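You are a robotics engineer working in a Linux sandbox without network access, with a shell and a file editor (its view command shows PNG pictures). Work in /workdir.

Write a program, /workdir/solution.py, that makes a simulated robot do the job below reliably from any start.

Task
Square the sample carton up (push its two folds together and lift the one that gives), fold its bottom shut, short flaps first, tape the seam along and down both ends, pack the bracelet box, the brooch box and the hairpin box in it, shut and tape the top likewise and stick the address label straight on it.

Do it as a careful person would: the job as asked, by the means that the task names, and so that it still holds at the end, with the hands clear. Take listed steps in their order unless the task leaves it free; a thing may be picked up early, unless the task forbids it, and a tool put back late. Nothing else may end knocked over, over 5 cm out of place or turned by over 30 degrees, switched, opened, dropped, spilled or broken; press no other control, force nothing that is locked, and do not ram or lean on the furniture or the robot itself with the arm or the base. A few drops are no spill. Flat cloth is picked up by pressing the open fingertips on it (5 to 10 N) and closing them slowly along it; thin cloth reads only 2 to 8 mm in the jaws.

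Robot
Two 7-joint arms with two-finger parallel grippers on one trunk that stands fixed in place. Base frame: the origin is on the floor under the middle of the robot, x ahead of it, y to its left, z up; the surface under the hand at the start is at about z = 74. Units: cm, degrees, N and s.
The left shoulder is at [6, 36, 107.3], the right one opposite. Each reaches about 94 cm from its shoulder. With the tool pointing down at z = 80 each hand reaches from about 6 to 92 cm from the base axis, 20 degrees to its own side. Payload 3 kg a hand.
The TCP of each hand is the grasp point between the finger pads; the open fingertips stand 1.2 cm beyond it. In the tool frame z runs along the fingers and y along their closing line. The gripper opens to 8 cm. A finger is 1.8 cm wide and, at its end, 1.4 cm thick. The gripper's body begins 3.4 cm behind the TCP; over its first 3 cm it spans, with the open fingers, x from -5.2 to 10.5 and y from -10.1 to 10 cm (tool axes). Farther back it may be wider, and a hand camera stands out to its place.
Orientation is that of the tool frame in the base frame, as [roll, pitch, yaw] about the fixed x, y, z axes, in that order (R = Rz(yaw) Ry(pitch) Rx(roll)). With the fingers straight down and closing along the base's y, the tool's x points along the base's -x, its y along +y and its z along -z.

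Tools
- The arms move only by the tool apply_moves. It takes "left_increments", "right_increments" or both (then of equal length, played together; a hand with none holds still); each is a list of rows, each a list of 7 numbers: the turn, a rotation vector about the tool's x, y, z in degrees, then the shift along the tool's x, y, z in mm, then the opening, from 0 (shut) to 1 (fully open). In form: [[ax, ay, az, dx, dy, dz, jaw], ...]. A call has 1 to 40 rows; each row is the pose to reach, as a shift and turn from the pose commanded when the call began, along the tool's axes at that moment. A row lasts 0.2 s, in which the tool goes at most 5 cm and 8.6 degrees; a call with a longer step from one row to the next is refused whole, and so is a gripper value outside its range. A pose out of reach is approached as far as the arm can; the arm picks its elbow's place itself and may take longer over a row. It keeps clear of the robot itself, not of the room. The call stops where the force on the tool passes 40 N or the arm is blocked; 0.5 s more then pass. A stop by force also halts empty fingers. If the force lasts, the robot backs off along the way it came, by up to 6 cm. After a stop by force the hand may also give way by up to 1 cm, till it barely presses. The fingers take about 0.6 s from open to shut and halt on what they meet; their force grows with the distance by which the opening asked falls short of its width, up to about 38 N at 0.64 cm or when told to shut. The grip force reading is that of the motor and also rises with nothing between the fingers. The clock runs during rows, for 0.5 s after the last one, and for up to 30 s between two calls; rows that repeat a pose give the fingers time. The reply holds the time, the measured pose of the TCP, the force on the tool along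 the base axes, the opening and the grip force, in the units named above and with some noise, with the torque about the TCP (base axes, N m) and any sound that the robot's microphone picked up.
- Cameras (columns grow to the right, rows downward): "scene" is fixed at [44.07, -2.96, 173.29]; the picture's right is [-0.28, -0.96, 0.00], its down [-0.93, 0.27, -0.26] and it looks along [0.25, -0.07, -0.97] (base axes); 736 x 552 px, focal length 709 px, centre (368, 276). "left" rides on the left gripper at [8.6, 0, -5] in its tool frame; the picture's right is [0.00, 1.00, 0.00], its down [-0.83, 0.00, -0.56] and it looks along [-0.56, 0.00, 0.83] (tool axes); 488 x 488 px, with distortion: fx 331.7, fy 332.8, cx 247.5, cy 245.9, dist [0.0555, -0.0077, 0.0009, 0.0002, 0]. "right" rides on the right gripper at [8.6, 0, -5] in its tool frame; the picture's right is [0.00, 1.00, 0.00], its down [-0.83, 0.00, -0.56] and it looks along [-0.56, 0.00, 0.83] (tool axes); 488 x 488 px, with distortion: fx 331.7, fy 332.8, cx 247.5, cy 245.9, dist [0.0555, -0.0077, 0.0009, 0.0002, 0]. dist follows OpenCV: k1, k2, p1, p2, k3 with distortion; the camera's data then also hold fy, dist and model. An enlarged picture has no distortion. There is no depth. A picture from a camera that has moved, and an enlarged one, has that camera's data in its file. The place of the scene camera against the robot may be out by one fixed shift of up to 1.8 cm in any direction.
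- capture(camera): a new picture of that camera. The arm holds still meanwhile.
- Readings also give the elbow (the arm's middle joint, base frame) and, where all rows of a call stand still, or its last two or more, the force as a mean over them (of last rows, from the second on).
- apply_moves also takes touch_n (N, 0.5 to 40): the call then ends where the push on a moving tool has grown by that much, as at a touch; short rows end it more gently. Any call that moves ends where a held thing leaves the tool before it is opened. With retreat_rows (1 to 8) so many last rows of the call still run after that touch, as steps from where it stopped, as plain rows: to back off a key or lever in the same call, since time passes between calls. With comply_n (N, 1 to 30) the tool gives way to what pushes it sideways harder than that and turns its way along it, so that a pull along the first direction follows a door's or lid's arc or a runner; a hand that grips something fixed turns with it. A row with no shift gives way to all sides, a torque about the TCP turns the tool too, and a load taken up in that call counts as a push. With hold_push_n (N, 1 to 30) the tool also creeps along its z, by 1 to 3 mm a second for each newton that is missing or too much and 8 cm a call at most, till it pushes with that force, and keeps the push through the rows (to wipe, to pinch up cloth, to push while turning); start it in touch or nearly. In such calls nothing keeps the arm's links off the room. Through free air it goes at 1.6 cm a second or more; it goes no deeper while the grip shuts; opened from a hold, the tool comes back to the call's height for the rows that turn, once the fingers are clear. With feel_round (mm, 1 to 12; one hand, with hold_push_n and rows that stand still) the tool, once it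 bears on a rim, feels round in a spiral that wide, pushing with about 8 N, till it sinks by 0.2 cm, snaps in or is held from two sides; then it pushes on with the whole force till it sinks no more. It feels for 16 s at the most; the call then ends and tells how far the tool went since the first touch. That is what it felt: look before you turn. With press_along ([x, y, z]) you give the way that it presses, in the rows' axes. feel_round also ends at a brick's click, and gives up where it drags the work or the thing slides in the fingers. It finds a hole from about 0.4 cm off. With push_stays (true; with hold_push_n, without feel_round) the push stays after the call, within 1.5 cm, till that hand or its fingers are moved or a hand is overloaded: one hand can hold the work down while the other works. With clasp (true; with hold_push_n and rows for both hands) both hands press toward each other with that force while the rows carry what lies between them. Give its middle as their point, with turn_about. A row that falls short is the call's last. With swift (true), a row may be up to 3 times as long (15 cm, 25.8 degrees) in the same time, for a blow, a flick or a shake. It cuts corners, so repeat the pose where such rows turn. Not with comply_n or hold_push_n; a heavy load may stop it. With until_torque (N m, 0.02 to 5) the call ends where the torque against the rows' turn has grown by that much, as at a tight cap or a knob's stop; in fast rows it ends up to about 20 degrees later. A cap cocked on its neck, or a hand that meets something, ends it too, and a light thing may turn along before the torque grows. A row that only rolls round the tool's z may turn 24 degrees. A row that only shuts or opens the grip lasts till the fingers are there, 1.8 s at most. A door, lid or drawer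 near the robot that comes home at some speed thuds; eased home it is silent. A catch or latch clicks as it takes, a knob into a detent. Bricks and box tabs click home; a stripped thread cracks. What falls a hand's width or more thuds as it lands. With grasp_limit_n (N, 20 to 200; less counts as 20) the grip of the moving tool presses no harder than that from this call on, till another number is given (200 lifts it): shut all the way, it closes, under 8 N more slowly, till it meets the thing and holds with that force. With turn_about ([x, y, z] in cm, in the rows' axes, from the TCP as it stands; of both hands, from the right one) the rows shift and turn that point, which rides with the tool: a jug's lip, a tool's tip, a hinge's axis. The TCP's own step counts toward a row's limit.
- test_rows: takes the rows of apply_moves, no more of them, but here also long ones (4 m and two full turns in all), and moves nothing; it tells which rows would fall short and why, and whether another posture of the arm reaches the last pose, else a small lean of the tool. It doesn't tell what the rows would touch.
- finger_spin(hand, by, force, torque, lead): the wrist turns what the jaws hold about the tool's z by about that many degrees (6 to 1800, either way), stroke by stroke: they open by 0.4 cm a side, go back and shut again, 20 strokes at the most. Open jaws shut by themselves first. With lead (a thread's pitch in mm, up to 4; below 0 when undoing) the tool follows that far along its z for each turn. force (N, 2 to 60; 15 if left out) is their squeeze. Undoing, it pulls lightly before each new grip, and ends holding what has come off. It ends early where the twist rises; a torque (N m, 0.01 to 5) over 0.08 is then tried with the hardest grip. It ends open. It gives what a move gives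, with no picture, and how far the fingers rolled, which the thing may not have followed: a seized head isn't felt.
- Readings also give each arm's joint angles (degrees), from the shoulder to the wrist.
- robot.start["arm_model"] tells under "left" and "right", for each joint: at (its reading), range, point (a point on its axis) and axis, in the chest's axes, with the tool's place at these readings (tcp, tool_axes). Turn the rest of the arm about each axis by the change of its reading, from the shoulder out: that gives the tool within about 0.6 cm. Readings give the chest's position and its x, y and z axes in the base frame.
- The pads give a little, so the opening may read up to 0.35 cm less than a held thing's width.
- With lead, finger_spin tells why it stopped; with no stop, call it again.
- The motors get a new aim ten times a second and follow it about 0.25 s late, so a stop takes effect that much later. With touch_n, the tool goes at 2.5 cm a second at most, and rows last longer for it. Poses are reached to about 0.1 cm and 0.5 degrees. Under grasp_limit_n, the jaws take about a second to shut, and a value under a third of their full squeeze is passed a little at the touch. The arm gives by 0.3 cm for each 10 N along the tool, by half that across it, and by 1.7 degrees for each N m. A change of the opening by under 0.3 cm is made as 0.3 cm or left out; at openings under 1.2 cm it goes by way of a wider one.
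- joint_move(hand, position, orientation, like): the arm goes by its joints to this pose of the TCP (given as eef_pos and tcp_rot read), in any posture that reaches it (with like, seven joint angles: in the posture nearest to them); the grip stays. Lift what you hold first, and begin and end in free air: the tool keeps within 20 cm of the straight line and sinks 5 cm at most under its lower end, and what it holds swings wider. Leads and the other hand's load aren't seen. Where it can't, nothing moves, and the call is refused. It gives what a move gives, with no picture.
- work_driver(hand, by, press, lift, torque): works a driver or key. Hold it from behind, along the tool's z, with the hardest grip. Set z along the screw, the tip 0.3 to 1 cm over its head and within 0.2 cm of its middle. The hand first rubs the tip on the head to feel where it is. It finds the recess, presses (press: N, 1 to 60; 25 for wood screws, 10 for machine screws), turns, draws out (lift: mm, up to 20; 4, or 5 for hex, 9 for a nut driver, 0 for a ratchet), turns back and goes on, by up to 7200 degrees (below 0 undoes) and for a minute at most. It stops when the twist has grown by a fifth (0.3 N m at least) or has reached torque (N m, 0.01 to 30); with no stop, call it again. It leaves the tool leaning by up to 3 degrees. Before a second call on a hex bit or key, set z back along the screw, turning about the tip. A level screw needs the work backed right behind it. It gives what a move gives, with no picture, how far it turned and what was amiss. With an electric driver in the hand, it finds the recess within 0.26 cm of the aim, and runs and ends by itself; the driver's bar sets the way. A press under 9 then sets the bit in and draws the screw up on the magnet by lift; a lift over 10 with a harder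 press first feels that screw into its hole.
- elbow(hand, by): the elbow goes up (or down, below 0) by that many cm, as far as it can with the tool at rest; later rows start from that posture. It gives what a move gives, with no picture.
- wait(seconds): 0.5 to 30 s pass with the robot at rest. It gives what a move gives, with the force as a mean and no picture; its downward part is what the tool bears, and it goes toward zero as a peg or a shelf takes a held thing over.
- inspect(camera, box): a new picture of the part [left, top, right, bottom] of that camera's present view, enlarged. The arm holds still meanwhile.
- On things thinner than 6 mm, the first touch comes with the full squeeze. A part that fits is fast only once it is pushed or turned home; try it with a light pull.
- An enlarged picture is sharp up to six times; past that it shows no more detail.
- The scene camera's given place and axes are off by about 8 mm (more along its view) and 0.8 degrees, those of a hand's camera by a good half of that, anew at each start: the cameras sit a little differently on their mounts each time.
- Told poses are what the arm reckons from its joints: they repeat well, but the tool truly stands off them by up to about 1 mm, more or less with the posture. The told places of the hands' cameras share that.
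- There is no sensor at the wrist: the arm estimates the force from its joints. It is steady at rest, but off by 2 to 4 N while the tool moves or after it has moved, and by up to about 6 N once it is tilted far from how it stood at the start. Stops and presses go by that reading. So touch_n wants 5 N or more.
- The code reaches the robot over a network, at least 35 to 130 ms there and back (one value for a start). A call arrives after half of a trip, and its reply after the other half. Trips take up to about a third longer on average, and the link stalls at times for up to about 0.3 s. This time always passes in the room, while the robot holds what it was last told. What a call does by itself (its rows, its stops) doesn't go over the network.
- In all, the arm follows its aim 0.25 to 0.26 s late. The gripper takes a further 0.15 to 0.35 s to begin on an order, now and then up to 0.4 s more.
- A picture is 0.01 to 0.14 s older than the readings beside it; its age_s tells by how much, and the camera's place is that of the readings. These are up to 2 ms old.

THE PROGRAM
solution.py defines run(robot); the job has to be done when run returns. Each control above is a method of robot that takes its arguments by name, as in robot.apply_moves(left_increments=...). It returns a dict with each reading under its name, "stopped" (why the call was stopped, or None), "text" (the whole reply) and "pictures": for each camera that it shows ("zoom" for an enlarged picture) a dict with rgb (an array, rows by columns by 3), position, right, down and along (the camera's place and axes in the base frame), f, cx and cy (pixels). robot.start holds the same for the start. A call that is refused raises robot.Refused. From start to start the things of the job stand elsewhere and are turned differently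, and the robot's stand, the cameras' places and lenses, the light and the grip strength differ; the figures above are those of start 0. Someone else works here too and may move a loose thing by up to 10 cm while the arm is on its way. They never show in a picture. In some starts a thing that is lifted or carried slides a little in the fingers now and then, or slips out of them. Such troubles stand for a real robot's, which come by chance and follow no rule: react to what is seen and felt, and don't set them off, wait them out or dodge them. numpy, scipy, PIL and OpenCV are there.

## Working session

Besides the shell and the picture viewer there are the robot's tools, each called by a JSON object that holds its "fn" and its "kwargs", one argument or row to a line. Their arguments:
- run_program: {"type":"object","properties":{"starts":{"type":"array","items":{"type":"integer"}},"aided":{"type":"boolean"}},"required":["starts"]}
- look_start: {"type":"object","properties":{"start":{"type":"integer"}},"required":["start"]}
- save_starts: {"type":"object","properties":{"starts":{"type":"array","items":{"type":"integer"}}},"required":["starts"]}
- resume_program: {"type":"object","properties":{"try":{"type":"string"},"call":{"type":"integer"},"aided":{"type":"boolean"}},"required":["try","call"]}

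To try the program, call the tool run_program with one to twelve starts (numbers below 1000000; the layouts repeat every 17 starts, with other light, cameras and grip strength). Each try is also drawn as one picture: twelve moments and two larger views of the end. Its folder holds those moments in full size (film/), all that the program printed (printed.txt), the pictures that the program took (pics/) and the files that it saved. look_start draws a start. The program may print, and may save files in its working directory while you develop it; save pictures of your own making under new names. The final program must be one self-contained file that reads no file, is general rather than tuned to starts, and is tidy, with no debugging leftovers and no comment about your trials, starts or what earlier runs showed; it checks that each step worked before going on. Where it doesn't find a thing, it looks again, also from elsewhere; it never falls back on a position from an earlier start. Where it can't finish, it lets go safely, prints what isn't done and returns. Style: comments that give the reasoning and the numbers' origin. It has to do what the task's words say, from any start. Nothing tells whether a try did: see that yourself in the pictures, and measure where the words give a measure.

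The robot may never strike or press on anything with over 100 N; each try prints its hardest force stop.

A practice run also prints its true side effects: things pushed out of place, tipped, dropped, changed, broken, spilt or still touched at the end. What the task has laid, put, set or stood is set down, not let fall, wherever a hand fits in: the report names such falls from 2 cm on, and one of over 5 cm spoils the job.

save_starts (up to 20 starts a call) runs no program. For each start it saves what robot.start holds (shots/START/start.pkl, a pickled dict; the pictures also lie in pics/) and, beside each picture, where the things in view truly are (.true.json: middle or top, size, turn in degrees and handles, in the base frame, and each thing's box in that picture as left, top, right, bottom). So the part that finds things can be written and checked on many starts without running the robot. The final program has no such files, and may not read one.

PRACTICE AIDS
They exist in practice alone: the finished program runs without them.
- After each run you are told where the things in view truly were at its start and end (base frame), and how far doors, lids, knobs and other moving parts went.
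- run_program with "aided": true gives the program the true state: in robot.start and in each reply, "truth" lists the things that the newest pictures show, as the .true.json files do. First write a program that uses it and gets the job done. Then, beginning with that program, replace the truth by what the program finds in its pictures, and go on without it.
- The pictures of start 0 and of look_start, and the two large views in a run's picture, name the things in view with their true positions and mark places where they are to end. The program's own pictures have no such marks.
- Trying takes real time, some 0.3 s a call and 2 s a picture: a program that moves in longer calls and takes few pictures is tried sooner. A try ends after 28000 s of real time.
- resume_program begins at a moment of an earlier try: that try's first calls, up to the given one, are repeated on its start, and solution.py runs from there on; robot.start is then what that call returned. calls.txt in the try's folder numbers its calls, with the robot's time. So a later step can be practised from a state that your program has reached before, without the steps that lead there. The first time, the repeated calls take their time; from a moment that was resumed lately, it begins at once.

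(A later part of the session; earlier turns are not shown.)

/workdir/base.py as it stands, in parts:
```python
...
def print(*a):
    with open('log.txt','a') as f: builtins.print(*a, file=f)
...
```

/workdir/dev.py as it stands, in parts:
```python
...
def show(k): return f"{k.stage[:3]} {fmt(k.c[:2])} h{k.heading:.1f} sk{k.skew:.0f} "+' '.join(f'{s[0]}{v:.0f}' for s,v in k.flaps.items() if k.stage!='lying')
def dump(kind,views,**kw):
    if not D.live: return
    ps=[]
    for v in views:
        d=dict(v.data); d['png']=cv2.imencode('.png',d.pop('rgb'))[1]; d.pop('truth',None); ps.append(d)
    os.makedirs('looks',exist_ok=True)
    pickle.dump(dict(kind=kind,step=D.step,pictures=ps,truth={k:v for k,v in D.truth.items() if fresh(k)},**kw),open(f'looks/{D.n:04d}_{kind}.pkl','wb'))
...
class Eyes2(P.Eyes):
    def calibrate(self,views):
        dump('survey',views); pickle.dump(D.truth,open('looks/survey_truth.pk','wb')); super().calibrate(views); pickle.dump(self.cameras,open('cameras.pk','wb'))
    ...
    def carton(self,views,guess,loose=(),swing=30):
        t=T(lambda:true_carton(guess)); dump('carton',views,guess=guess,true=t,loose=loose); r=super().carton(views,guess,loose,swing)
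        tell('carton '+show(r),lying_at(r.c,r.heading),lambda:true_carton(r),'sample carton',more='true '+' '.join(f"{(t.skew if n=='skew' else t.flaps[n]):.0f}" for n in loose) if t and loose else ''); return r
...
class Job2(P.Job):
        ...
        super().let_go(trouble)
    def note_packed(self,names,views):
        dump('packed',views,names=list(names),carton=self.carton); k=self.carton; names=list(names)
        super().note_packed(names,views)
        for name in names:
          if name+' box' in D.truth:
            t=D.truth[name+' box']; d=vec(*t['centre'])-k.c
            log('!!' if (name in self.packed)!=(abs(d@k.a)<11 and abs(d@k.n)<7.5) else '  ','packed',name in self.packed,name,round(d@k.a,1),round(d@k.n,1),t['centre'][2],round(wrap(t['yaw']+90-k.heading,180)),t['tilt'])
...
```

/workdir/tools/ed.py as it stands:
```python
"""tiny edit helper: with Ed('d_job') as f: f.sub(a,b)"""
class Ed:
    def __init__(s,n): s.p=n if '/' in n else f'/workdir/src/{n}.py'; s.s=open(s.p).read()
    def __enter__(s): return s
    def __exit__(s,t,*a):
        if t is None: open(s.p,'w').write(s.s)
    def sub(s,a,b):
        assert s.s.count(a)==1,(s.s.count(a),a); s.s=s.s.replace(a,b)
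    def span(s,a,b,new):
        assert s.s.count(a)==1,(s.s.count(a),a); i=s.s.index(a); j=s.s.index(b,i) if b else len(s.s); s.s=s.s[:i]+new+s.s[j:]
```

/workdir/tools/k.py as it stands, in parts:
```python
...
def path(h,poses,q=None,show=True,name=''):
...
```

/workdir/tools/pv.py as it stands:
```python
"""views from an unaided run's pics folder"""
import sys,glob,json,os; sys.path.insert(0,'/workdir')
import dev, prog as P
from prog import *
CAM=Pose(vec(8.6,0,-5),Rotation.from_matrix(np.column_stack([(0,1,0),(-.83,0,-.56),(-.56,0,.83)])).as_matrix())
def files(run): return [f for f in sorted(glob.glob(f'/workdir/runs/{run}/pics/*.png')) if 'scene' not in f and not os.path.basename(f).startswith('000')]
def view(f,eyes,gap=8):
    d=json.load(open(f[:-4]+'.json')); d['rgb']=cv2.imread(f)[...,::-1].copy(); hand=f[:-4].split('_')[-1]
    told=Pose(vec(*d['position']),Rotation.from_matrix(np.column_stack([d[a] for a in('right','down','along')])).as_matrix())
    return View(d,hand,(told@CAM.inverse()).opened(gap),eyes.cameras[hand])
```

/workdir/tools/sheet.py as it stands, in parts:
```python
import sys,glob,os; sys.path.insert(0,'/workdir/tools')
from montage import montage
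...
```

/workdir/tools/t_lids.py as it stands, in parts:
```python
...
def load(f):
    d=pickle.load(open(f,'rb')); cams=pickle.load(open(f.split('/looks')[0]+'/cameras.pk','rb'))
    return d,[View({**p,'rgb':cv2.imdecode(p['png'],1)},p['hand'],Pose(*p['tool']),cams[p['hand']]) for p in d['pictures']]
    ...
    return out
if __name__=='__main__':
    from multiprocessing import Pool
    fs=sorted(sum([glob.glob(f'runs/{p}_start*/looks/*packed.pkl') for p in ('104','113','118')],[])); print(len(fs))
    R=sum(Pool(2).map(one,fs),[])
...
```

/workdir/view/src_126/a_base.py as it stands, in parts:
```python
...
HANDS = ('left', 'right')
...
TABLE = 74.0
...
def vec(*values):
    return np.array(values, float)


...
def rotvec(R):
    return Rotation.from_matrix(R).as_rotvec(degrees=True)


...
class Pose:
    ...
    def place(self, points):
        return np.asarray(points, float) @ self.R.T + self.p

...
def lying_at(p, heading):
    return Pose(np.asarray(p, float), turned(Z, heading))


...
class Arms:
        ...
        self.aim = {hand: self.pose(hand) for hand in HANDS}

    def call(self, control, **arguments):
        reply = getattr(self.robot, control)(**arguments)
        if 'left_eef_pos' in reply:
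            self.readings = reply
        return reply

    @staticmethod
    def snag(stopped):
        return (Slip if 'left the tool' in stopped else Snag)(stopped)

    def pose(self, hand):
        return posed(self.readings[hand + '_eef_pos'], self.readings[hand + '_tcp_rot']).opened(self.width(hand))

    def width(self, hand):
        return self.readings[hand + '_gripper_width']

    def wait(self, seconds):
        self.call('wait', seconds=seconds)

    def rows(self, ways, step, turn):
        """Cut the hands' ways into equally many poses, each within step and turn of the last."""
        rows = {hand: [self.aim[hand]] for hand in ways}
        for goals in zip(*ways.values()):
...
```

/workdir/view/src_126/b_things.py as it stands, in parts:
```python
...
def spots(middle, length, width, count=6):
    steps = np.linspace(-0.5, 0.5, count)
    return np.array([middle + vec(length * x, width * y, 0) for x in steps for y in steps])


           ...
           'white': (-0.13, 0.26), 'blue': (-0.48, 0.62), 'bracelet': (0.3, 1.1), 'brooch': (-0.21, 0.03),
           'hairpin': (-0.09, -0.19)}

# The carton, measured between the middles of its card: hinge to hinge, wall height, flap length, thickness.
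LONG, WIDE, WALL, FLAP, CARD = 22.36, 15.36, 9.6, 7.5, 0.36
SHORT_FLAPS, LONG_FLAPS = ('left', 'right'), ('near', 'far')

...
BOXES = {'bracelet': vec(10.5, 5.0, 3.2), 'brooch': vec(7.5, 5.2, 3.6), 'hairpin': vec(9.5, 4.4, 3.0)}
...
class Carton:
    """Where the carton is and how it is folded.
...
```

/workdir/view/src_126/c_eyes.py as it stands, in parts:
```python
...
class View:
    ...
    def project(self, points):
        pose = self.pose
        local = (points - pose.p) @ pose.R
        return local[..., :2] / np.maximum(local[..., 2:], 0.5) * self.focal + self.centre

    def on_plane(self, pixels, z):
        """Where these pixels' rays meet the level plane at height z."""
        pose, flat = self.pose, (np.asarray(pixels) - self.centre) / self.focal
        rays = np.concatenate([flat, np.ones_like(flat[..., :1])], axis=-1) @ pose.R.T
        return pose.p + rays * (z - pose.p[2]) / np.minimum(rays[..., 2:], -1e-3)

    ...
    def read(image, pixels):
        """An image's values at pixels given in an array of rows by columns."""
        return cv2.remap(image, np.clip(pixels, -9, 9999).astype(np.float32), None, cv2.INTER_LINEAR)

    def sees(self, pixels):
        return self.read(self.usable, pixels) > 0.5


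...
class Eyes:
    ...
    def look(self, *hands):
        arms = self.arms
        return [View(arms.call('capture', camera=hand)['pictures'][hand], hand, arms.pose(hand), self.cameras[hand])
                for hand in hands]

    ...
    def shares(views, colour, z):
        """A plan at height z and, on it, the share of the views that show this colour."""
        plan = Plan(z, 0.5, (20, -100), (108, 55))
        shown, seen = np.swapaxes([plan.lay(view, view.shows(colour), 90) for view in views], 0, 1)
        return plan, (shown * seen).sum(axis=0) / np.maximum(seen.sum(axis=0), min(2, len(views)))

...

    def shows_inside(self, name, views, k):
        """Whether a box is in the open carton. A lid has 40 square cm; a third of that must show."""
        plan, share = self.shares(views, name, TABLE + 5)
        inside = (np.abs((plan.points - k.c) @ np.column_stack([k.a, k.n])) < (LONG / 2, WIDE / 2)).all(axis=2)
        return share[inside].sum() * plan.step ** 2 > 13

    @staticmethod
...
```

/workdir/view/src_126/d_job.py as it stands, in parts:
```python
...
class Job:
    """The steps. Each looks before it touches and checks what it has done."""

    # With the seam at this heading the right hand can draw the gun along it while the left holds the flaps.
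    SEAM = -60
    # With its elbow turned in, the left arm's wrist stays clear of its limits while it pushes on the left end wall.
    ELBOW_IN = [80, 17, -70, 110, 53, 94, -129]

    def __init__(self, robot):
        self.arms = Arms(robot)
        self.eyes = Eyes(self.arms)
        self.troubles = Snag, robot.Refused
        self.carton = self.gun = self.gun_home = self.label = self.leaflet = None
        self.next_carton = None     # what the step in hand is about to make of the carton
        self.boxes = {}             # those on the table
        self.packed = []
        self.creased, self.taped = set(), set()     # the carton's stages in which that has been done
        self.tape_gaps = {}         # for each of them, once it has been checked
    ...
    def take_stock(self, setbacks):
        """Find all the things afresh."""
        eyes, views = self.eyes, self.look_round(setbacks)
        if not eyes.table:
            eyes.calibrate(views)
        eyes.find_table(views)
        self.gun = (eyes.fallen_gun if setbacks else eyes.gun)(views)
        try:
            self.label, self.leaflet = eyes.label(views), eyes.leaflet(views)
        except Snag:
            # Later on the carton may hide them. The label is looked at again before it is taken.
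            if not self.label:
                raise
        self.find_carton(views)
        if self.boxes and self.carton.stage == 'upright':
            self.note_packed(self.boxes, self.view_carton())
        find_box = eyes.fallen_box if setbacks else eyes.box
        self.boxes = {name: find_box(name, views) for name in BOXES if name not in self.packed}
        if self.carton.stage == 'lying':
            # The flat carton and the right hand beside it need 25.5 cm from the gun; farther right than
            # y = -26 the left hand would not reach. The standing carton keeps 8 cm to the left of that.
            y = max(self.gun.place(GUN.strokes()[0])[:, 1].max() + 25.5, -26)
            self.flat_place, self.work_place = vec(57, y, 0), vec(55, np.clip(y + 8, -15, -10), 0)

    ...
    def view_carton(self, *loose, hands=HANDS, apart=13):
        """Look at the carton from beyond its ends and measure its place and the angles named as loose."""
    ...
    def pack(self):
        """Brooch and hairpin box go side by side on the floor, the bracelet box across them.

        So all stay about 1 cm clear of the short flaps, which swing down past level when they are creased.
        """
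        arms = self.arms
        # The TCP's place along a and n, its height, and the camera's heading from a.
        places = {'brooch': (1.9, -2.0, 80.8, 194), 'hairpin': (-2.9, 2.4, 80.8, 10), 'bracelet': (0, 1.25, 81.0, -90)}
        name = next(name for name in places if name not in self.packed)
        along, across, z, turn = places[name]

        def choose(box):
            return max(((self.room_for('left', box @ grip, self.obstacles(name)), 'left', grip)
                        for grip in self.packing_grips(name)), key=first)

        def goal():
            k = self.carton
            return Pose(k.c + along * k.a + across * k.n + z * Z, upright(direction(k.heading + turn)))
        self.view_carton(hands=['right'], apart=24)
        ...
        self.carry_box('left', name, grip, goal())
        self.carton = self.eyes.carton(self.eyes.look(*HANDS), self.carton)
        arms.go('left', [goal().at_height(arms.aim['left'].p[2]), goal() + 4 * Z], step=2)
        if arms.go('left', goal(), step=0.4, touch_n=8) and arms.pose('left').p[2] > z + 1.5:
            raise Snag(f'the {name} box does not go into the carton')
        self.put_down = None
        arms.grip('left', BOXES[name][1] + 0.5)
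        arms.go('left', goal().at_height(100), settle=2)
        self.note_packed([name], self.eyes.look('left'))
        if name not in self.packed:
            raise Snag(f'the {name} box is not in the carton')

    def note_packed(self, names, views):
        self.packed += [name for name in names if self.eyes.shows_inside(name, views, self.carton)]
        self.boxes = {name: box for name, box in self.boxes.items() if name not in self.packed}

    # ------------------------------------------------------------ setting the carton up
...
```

```bash
cd /workdir; PYTHONPATH=tools python3 - <<'E'
from ed import Ed
with Ed('b_things') as f:
    f.sub("""           'hairpin': (-0.09, -0.19)}
""","""           'hairpin': (-0.09, -0.19)}
# The light in the carton is brown, so there only the red tells the green lid from the yellow one. From, to:
SHADED_LIDS = {'bracelet': ((0, 0.7), (1.3, 3)), 'brooch': ((-0.35, -0.4), (-0.125, 0.15)),
               'hairpin': ((-0.1, -0.9), (0.01, -0.22))}
""")
with Ed('c_eyes') as f:
    f.sub("""    def shows_inside(self, name, views, k):
        \"\"\"Whether a box is in the open carton. A lid has 40 square cm; a third of that must show.\"\"\"
        plan, share = self.shares(views, name, TABLE + 5)
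        inside = (np.abs((plan.points - k.c) @ np.column_stack([k.a, k.n])) < (LONG / 2, WIDE / 2)).all(axis=2)
        return share[inside].sum() * plan.step ** 2 > 13
""","""    @staticmethod
    def shows_inside(name, view, k):
        \"\"\"Whether a box is in the open carton. A lid has 40 square cm; a third of that must show.\"\"\"
        inside = lying_at(k.c + (TABLE + 5) * Z, k.heading).place(spots(0 * X, LONG, WIDE, 60))
        pixels, (least, most) = view.project(inside)[None], SHADED_LIDS[name]
        tints = view.read(cv2.GaussianBlur(view.shades, (0, 0), 1), pixels)[..., 1:] - view.camera.wood
        lid = ((least < tints) & (tints < most)).all(axis=2) & view.sees(pixels)
        return lid.mean() * LONG * WIDE > 13
""")
with Ed('d_job') as f:
    f.sub("""            self.note_packed(self.boxes, self.view_carton())
""","""            self.note_packed(self.view_carton())      # a box that has slipped may have fallen into it
""")
    f.sub("""        # The TCP's place along a and n, its height, and the camera's heading from a.
        places = {'brooch': (1.9, -2.0, 80.8, 194), 'hairpin': (-2.9, 2.4, 80.8, 10), 'bracelet': (0, 1.25, 81.0, -90)}
        name = next(name for name in places if name not in self.packed)
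        along, across, z, turn = places[name]
""","""        name = self.next_box()
        along, across, z, turn = self.PACKING[name]
""")
    f.sub("""        self.note_packed([name], self.eyes.look('left'))
""","""        self.note_packed(self.eyes.look('left'))
""")
    f.sub("""    def note_packed(self, names, views):
        self.packed += [name for name in names if self.eyes.shows_inside(name, views, self.carton)]
        self.boxes = {name: box for name, box in self.boxes.items() if name not in self.packed}
""","""    def next_box(self):
        return next(name for name in self.PACKING if name not in self.packed)

    def note_packed(self, views):
        name = self.next_box()
        if any(self.eyes.shows_inside(name, view, self.carton) for view in views):
            self.packed.append(name)
            del self.boxes[name]
""")
    f.sub("""    ELBOW_IN = [80, 17, -70, 110, 53, 94, -129]
""","""    ELBOW_IN = [80, 17, -70, 110, 53, 94, -129]
    # The boxes in their order: the TCP's place in the carton along a and n, its height, the camera's heading from a.
    PACKING = {'brooch': (1.9, -2.0, 80.8, 194), 'hairpin': (-2.9, 2.4, 80.8, 10), 'bracelet': (0, 1.25, 81.0, -90)}
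""")
s=open('dev.py').read()
s=s.replace("""    def note_packed(self,names,views):
        dump(""","""    def note_packed(self,views):
        names=[self.next_box()]; dump(""").replace("super().note_packed(names,views)","super().note_packed(views)")
open('dev.py','w').write(s)
E
cat > tools/t_inside.py <<'E'
import sys; sys.path.insert(0,'/workdir/tools')
from t_lids import *
import pv
def area(name,view,k):
    inside = lying_at(k.c + (TABLE + 5) * Z, k.heading).place(spots(0 * X, LONG, WIDE, 60))
    pixels, (least, most) = view.project(inside)[None], SHADED_LIDS[name]
    tints = view.read(cv2.GaussianBlur(view.shades, (0, 0), 1), pixels)[..., 1:] - view.camera.wood
    a=(((least < tints) & (tints < most)).all(axis=2) & view.sees(pixels)).mean()*LONG*WIDE
    assert (a>13)==Eyes.shows_inside(name,view,k); return a
def one(f):
    d,V=load(f); k=d['carton']; out=[]
    order=list(Job.PACKING); first=min(order.index(n) for n in d['names'])
    for name in order[first:]:
        t=d['truth'].get(name+' box'); ins=False
        if t: dd=vec(*t['centre'])-k.c; ins=abs(dd@k.a)<11 and abs(dd@k.n)<7.5
        out.append((name,bool(ins),len(V),max(area(name,v,k) for v in V),f))
    return out
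if __name__=='__main__':
    from multiprocessing import Pool
    fs=sorted(sum([glob.glob(f'runs/{p}_start*/looks/*packed.pkl') for p in ('104','113','118')],[]))
    R=sum(Pool(2).map(one,fs),[])
    for n in BOXES:
        for ins in (True,False):
            for nv in (1,2):
                A=sorted(r[3] for r in R if r[:3]==(n,ins,nv))
                if A: print(n,'inside' if ins else 'outside',nv,len(A),np.round([A[0],np.median(A),A[-1]],1))
    fs=pv.files('126_start174'); F={os.path.basename(f)[:3]:f for f in fs}
    e=Eyes(None); e.calibrate([pv.view(f,e) for f in fs[:6]]); k=Carton(vec(54.8,-10.8,0),-59.8,'upright',92.6)
    for n,gap in(('287',5.7),('323',8),('324',8),('344',5.5)): print(n,{c:round(area(c,pv.view(F[n],e,gap),k),1) for c in BOXES})
E
python3 tools/t_inside.py; for s in 171 173; do echo; ls runs/126_start$s/pics | grep png | sed 's/.png//;s/_left/L/;s/_right/R/' | tr '\n' ' '; done
```

```text
bracelet inside 1 33 [47.  51.7 54.4]
bracelet outside 1 68 [0. 0. 0.]
bracelet outside 2 13 [0. 0. 0.]
brooch inside 1 34 [28.  29.6 31.2]
brooch outside 2 1 [0. 0. 0.]
hairpin inside 1 34 [25.9 31.4 32.7]
hairpin outside 1 34 [0.6 1.  1.5]
hairpin outside 2 9 [0.  2.8 3.1]
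287 {'bracelet': np.float64(0.0), 'brooch': np.float64(26.5), 'hairpin': np.float64(1.8)}
323 {'bracelet': np.float64(0.0), 'brooch': np.float64(31.6), 'hairpin': np.float64(2.0)}
324 {'bracelet': np.float64(0.0), 'brooch': np.float64(25.0), 'hairpin': np.float64(3.4)}
344 {'bracelet': np.float64(54.6), 'brooch': np.float64(5.6), 'hairpin': np.float64(1.2)}

000L 000R 000_scene 006L 007R 011L 012R 015L 016R 023L 025L 036L 042L 044L 055L 060R 071R 079L 080R 084L 085R 088L 089R 093L 094R 097L 098R 102L 103R 107R 118R 128R 138R 141L 142R 160L 161R 177L 178R 206L 207R 222L 223R 235L 242R 247R 260L 261R 273R 292R 297L 298R 312L 313R 329L 330R 332R 336L 339L 343L 344R 349L 351R 356L 358L 363L 364R 369L 371R 376L 378L 384L 385R 390L 406L 407R 420L 427R 431R 445L 446R 457R 475R 480L 481R 484L 485R 500L 501R 506L 512R 536L 537R 
000L 000R 000_scene 006L 007R 011L 012R 015L 016R 019L 021L 032L 040L 042L 046L 048L 059L 067R 069R 081R 086R 097R 107R 112L 113R 131L 132R 149L 150R 178L 179R 194L 195R 208L 215R 220R 233L 234R 246R 265R 270L 271R 285L 286R 302L 303R 305R 309L 311L 316L 317R 322L 324R 329L 331L 337L 338R 343L 345R 351L 353L 357L 358R 363L 379L 380R 383L 384R 387L 388R 392L 393R 396L 397R 400L 401R 415L 416R 429L 436R 440R 453L 454R 465R 483R 488L 489R 492L 493R 508L 509R 514L 520R 544L 545R 
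```

```bash
cd /workdir; python3 - <<'E'
import cv2,numpy as np
r=[cv2.resize(cv2.imread(f'runs/{f}.png'),(360,360)) for f in ('126_start171/pics/060_right','126_start171/pics/071_right','126_start171/pics/080_right','126_start171/pics/107_right','126_start173/pics/363_left','126_start173/pics/379_left','126_start173/pics/380_right','126_start173/pics/415_left')]
cv2.imwrite('view/s171.png',np.vstack([np.hstack(r[:4]),np.hstack(r[4:])]))
E
awk '$1>=318 && $1<=346' runs/126_start173/calls.txt | tr '\n' ';'; echo; grep -A16 "STEP.*crease" runs/118_start156/log.txt | tail -16 | cut -c1-170; ls runs/126_start173/film
```

```text
318 738.4 s apply_moves;319 740.8 s apply_moves;320 742.5 s apply_moves;321 744.4 s apply_moves;322 745.8 s apply_moves;323 747.6 s apply_moves;324 749.4 s apply_moves;325 750.8 s apply_moves;326 752.6 s apply_moves;327 755.4 s joint_move;328 759.5 s joint_move;329 759.6 s capture;330 759.8 s capture;331 765.1 s joint_move;332 770.5 s joint_move;333 770.6 s capture;334 770.7 s capture;335 772.7 s joint_move;336 774.7 s joint_move;337 774.8 s capture;338 774.9 s capture;339 777.6 s joint_move;340 779.8 s joint_move;341 779.9 s capture;342 780.1 s capture;343 782.9 s joint_move;344 786.3 s joint_move;345 786.4 s capture;346 786.5 s capture;
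#340 a L[55.6 -14.8 103.8] F[1 1 -0] w5.5 
#341 j L[45.5 -0.0 103.8] F[1 -1 -2] w5.5 q[45 -4 -4 130 3 46 58] el139 
#342 j R[63.5 -30.8 103.8] F[0 -1 -0] w8.0 q[-4 9 8 112 6 63 -42] el137 
#343 a L[45.5 0.0 87.9] F[1 0 -0] w8.0 R[63.5 -30.7 88.0] F[-0 -1 -1] w8.0 
#344 a L[48.1 -4.3 85.9] F[-1 6 2] w7.9 R[61.0 -26.6 86.0] F[3 -7 3] w7.9 
#345 a L[48.3 -4.6 81.8] F[1 -1 5] w8.0 R[60.9 -26.2 81.8] F[-1 1 5] w8.0 
#346 a L[48.9 -5.8 81.7] F[1 -3 -1] w2.7 R[60.1 -24.9 81.5] F[-3 2 -2] w2.7 
#347 a L[48.9 -5.8 81.7] F[1 -3 -1] w2.7 R[60.1 -24.9 81.5] F[-3 2 -2] w2.7 
#348 w L[48.9 -5.8 81.7] F[1 -2 -1] w2.7 R[60.1 -24.9 81.5] F[-3 2 -2] w2.7 
#349 a L[48.1 -4.4 81.6] F[0 -1 2] w8.0 R[60.9 -26.3 81.7] F[-2 1 2] w8.0 
#350 a L[48.1 -4.4 89.7] F[-1 -0 -0] w8.0 R[60.9 -26.3 89.8] F[0 -0 -1] w8.0 
#351 a L[48.1 -4.4 104.0] F[-1 -1 -2] w8.0 R[60.9 -26.4 104.0] F[0 -0 -1] w8.0 
#352 j R[61.1 -26.6 104.0] F[0 -1 -0] w8.0 q[-5 4 15 119 -1 58 -110] el138 
#353 j L[48.0 -4.1 104.0] F[-0 -1 0] w8.0 q[38 7 6 114 -1 59 -15] el138 
   carton upr [54.4 -15.1] h-58.9 sk93 l94 r96 n-76 f-70 err[-0.1 0.0] 0.1 e0.49 c0.00 true 95 97
STEP 16 tape_seam call 355
00_0s.png
01_55s.png
02_81s.png
03_132s.png
04_188s.png
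05_273s.png
06_349s.png
07_481s.png
08_664s.png
09_879s.png
10_982s.png
11_1141s.png
```

View /workdir/view/s171.png

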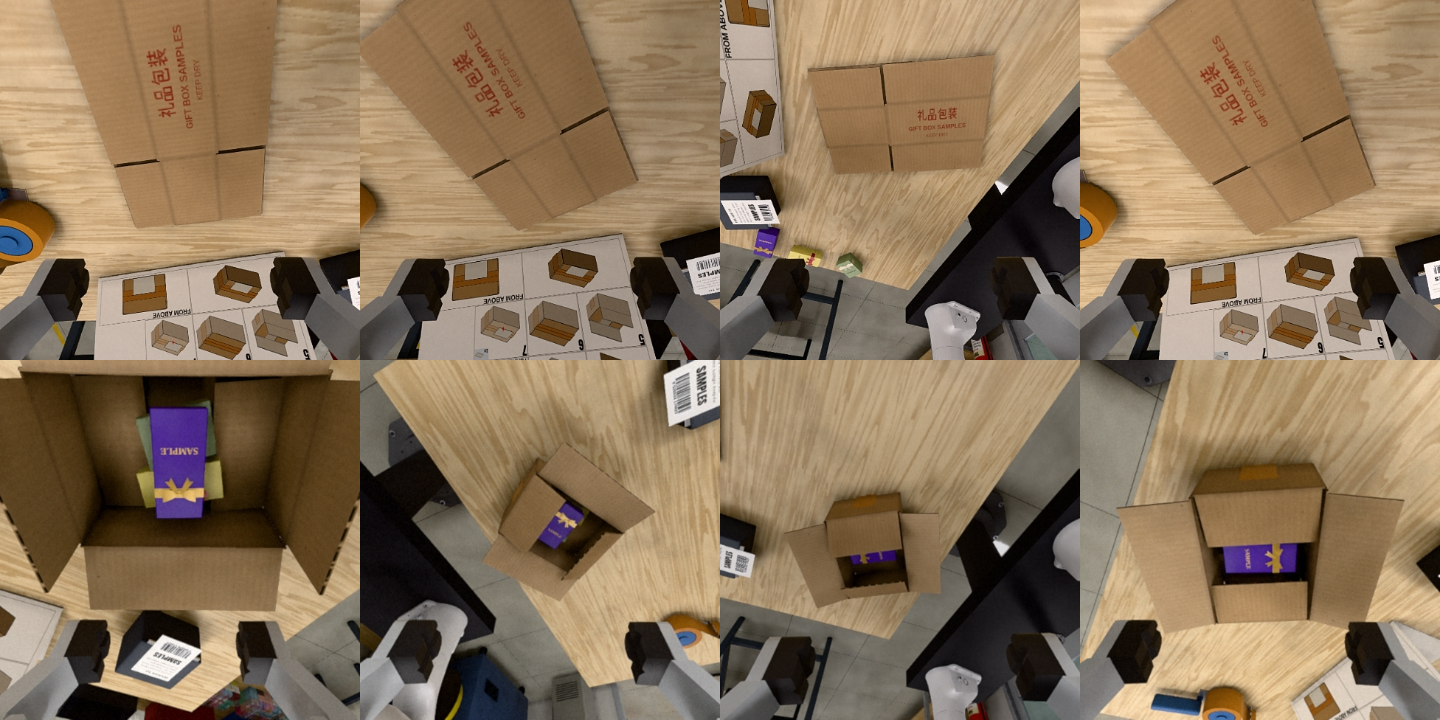

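```bash
cd /workdir; cat > tools/t_cal2.py <<'E'
import sys; sys.path.insert(0,'/workdir/tools')
from pv import *
def cal(fs):
    e=Eyes(None); views=[view(f,e) for f in fs]; keep=[]; gm=e.grain_matches
    def g(*a): keep[:]=gm(*a); return list(keep)
    e.grain_matches=g
    try: e.calibrate(views); r='ok'
    except Snag as s: r=str(s)
    ag=[int(sum((np.linalg.norm(a.on_plane(h,TABLE)-b.on_plane(t,TABLE),axis=1)<.25).sum() for a,h,b,t in keep if hand in (a.hand,b.hand))) for hand in HANDS]
    return ag,[np.round(e.cameras[h].wood,2) for h in HANDS],[np.round(rotvec(e.cameras[h].mount.R),2) for h in HANDS],r
def one(run):
    fs=files(run); r=cal(fs[:6]); out=[(run,*r)]
    if r[-1]!='ok': out.append(('   retry',*cal(fs[6:18])))
    return out
if __name__=='__main__':
    from multiprocessing import Pool
    for o in Pool(2).map(one,sorted(os.path.basename(d) for d in glob.glob(f'runs/{sys.argv[1]}_start*'))):
        for r in o: print(*r)
E
python3 tools/t_cal2.py 126; python3 - <<'E'
import cv2,numpy as np,glob
fs=[f for f in sorted(glob.glob('/workdir/runs/126_start177/pics/*.png')) if '/000' not in f][:6]
r=[cv2.resize(cv2.imread(f),(400,400)) for f in fs]
cv2.imwrite('/workdir/view/c177.png',np.vstack([np.hstack(r[0::2]),np.hstack(r[1::2])]))
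E
```

```text
126_start169 [222, 67] [array([ 0.19, -0.26], dtype=float32), array([ 0.18, -0.26], dtype=float32)] [array([ 0.26, -0.01, -0.13]), array([-0.53,  0.32, -0.54])] ok
126_start170 [163, 176] [array([ 0.18, -0.29], dtype=float32), array([ 0.17, -0.29], dtype=float32)] [array([ 0.17, -0.34, -0.37]), array([ 0.48,  0.01, -0.08])] ok
126_start171 [233, 157] [array([ 0.18, -0.27], dtype=float32), array([ 0.17, -0.26], dtype=float32)] [array([0.36, 0.37, 0.12]), array([ 0.01, -0.1 ,  0.39])] ok
126_start172 [221, 252] [array([ 0.12, -0.24], dtype=float32), array([ 0.17, -0.26], dtype=float32)] [array([0.2 , 0.45, 0.19]), array([ 0.  , -0.01,  0.09])] ok
126_start173 [211, 209] [array([ 0.14, -0.26], dtype=float32), array([ 0.15, -0.26], dtype=float32)] [array([ 0.17, -0.04, -0.46]), array([0.03, 0.41, 0.72])] ok
126_start174 [176, 173] [array([ 0.16, -0.3 ], dtype=float32), array([ 0.15, -0.3 ], dtype=float32)] [array([0.06, 0.15, 0.34]), array([ 0.08, -0.04, -0.27])] ok
126_start175 [179, 152] [array([ 0.16, -0.21], dtype=float32), array([ 0.12, -0.2 ], dtype=float32)] [array([ 0.07,  0.15, -0.09]), array([-0.23, -0.18, -0.04])] ok
126_start176 [219, 140] [array([ 0.13, -0.26], dtype=float32), array([ 0.14, -0.28], dtype=float32)] [array([-0.07,  0.39,  0.29]), array([-0.14,  0.31, -0.44])] ok
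126_start177 [305, 20] [array([ 0.18, -0.23], dtype=float32), array([ 0.19, -0.26], dtype=float32)] [array([ 0.31, -0.35,  0.19]), array([-0.18,  0.45,  0.06])] the right camera could not be calibrated on the table
   retry [589, 227] [array([ 0.18, -0.24], dtype=float32), array([ 0.19, -0.26], dtype=float32)] [array([ 0.26, -0.39,  0.24]), array([-0.23,  0.4 ,  0.01])] ok
126_start178 [174, 133] [array([ 0.17, -0.32], dtype=float32), array([ 0.19, -0.34], dtype=float32)] [array([0.23, 0.13, 0.22]), array([-0.42,  0.34,  0.05])] ok
126_start179 [194, 296] [array([ 0.18, -0.27], dtype=float32), array([ 0.17, -0.26], dtype=float32)] [array([ 0.39,  0.18, -0.19]), array([ 0.19,  0.29, -0.32])] ok
126_start180 [301, 83] [array([ 0.19, -0.3 ], dtype=float32), array([ 0.18, -0.32], dtype=float32)] [array([0.13, 0.07, 0.25]), array([-0.41, -0.17,  0.19])] ok
```

View /workdir/view/c177.png

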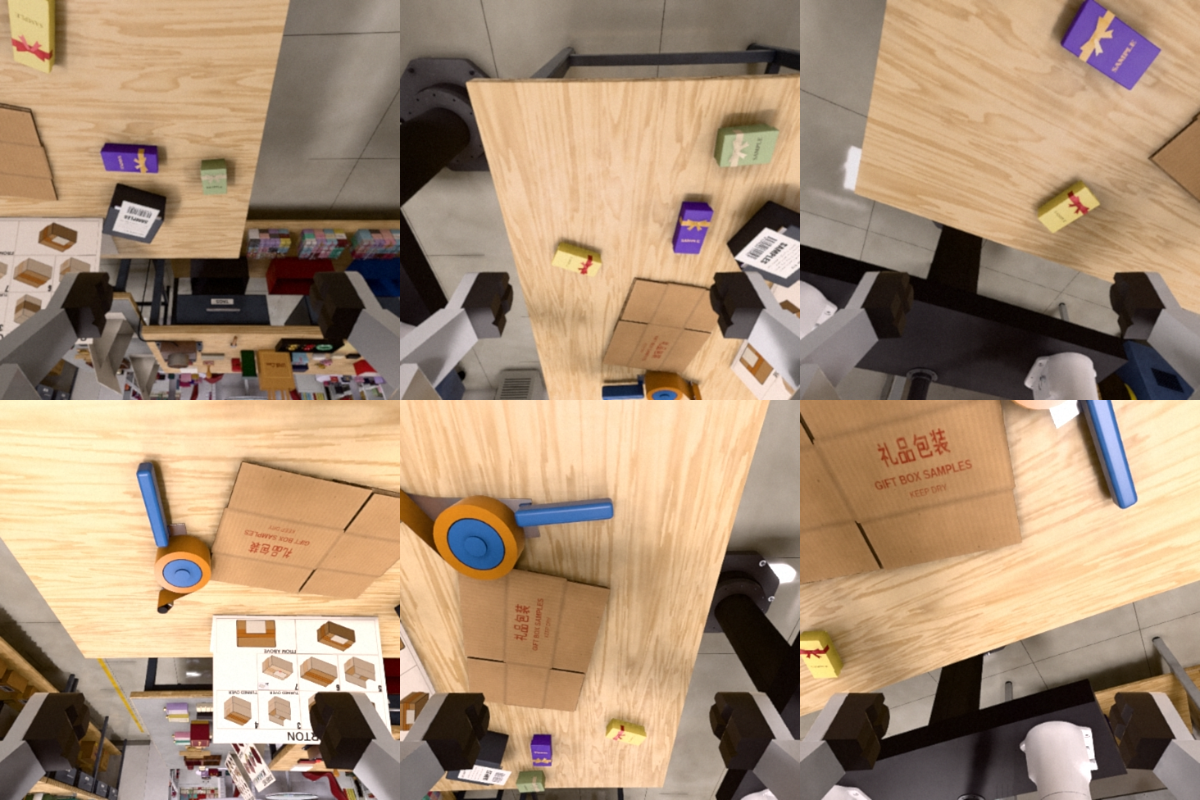

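```bash
cd /workdir && ls && wc -l src/*.py && diff <(cat view/src_126/*.py) <(cat src/*.py)
```

```text
__pycache__
base.py
dev.py
drops.py
exp.py
keep
kin.py
pics
pipe.py
prog.py
runs
shots
solution.py
src
start0
tools
view
   376 src/a_base.py
   216 src/b_things.py
   493 src/c_eyes.py
  1072 src/d_job.py
  2157 total
441a442,444
> # The light in the carton is brown, so there only the red tells the green lid from the yellow one. From, to:
> SHADED_LIDS = {'bracelet': ((0, 0.7), (1.3, 3)), 'brooch': ((-0.35, -0.4), (-0.125, 0.15)),
>                'hairpin': ((-0.1, -0.9), (0.01, -0.22))}
1045c1048,1049
<     def shows_inside(self, name, views, k):
---
>     @staticmethod
>     def shows_inside(name, view, k):
1047,1049c1051,1055
<         plan, share = self.shares(views, name, TABLE + 5)
<         inside = (np.abs((plan.points - k.c) @ np.column_stack([k.a, k.n])) < (LONG / 2, WIDE / 2)).all(axis=2)
<         return share[inside].sum() * plan.step ** 2 > 13
---
>         inside = lying_at(k.c + (TABLE + 5) * Z, k.heading).place(spots(0 * X, LONG, WIDE, 60))
>         pixels, (least, most) = view.project(inside)[None], SHADED_LIDS[name]
>         tints = view.read(cv2.GaussianBlur(view.shades, (0, 0), 1), pixels)[..., 1:] - view.camera.wood
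>         lid = ((least < tints) & (tints < most)).all(axis=2) & view.sees(pixels)
>         return lid.mean() * LONG * WIDE > 13
1090a1097,1098
>     # The boxes in their order: the TCP's place in the carton along a and n, its height, the camera's heading from a.
>     PACKING = {'brooch': (1.9, -2.0, 80.8, 194), 'hairpin': (-2.9, 2.4, 80.8, 10), 'bracelet': (0, 1.25, 81.0, -90)}
1147c1155
<             self.note_packed(self.boxes, self.view_carton())
---
>             self.note_packed(self.view_carton())      # a box that has slipped may have fallen into it
1385,1388c1393,1394
<         # The TCP's place along a and n, its height, and the camera's heading from a.
<         places = {'brooch': (1.9, -2.0, 80.8, 194), 'hairpin': (-2.9, 2.4, 80.8, 10), 'bracelet': (0, 1.25, 81.0, -90)}
<         name = next(name for name in places if name not in self.packed)
<         along, across, z, turn = places[name]
---
>         name = self.next_box()
>         along, across, z, turn = self.PACKING[name]
1407c1413
<         self.note_packed([name], self.eyes.look('left'))
---
>         self.note_packed(self.eyes.look('left'))
1411,1413c1417,1424
<     def note_packed(self, names, views):
<         self.packed += [name for name in names if self.eyes.shows_inside(name, views, self.carton)]
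<         self.boxes = {name: box for name, box in self.boxes.items() if name not in self.packed}
---
>     def next_box(self):
>         return next(name for name in self.PACKING if name not in self.packed)
> 
>     def note_packed(self, views):
>         name = self.next_box()
>         if any(self.eyes.shows_inside(name, view, self.carton) for view in views):
>             self.packed.append(name)
>             del self.boxes[name]
```

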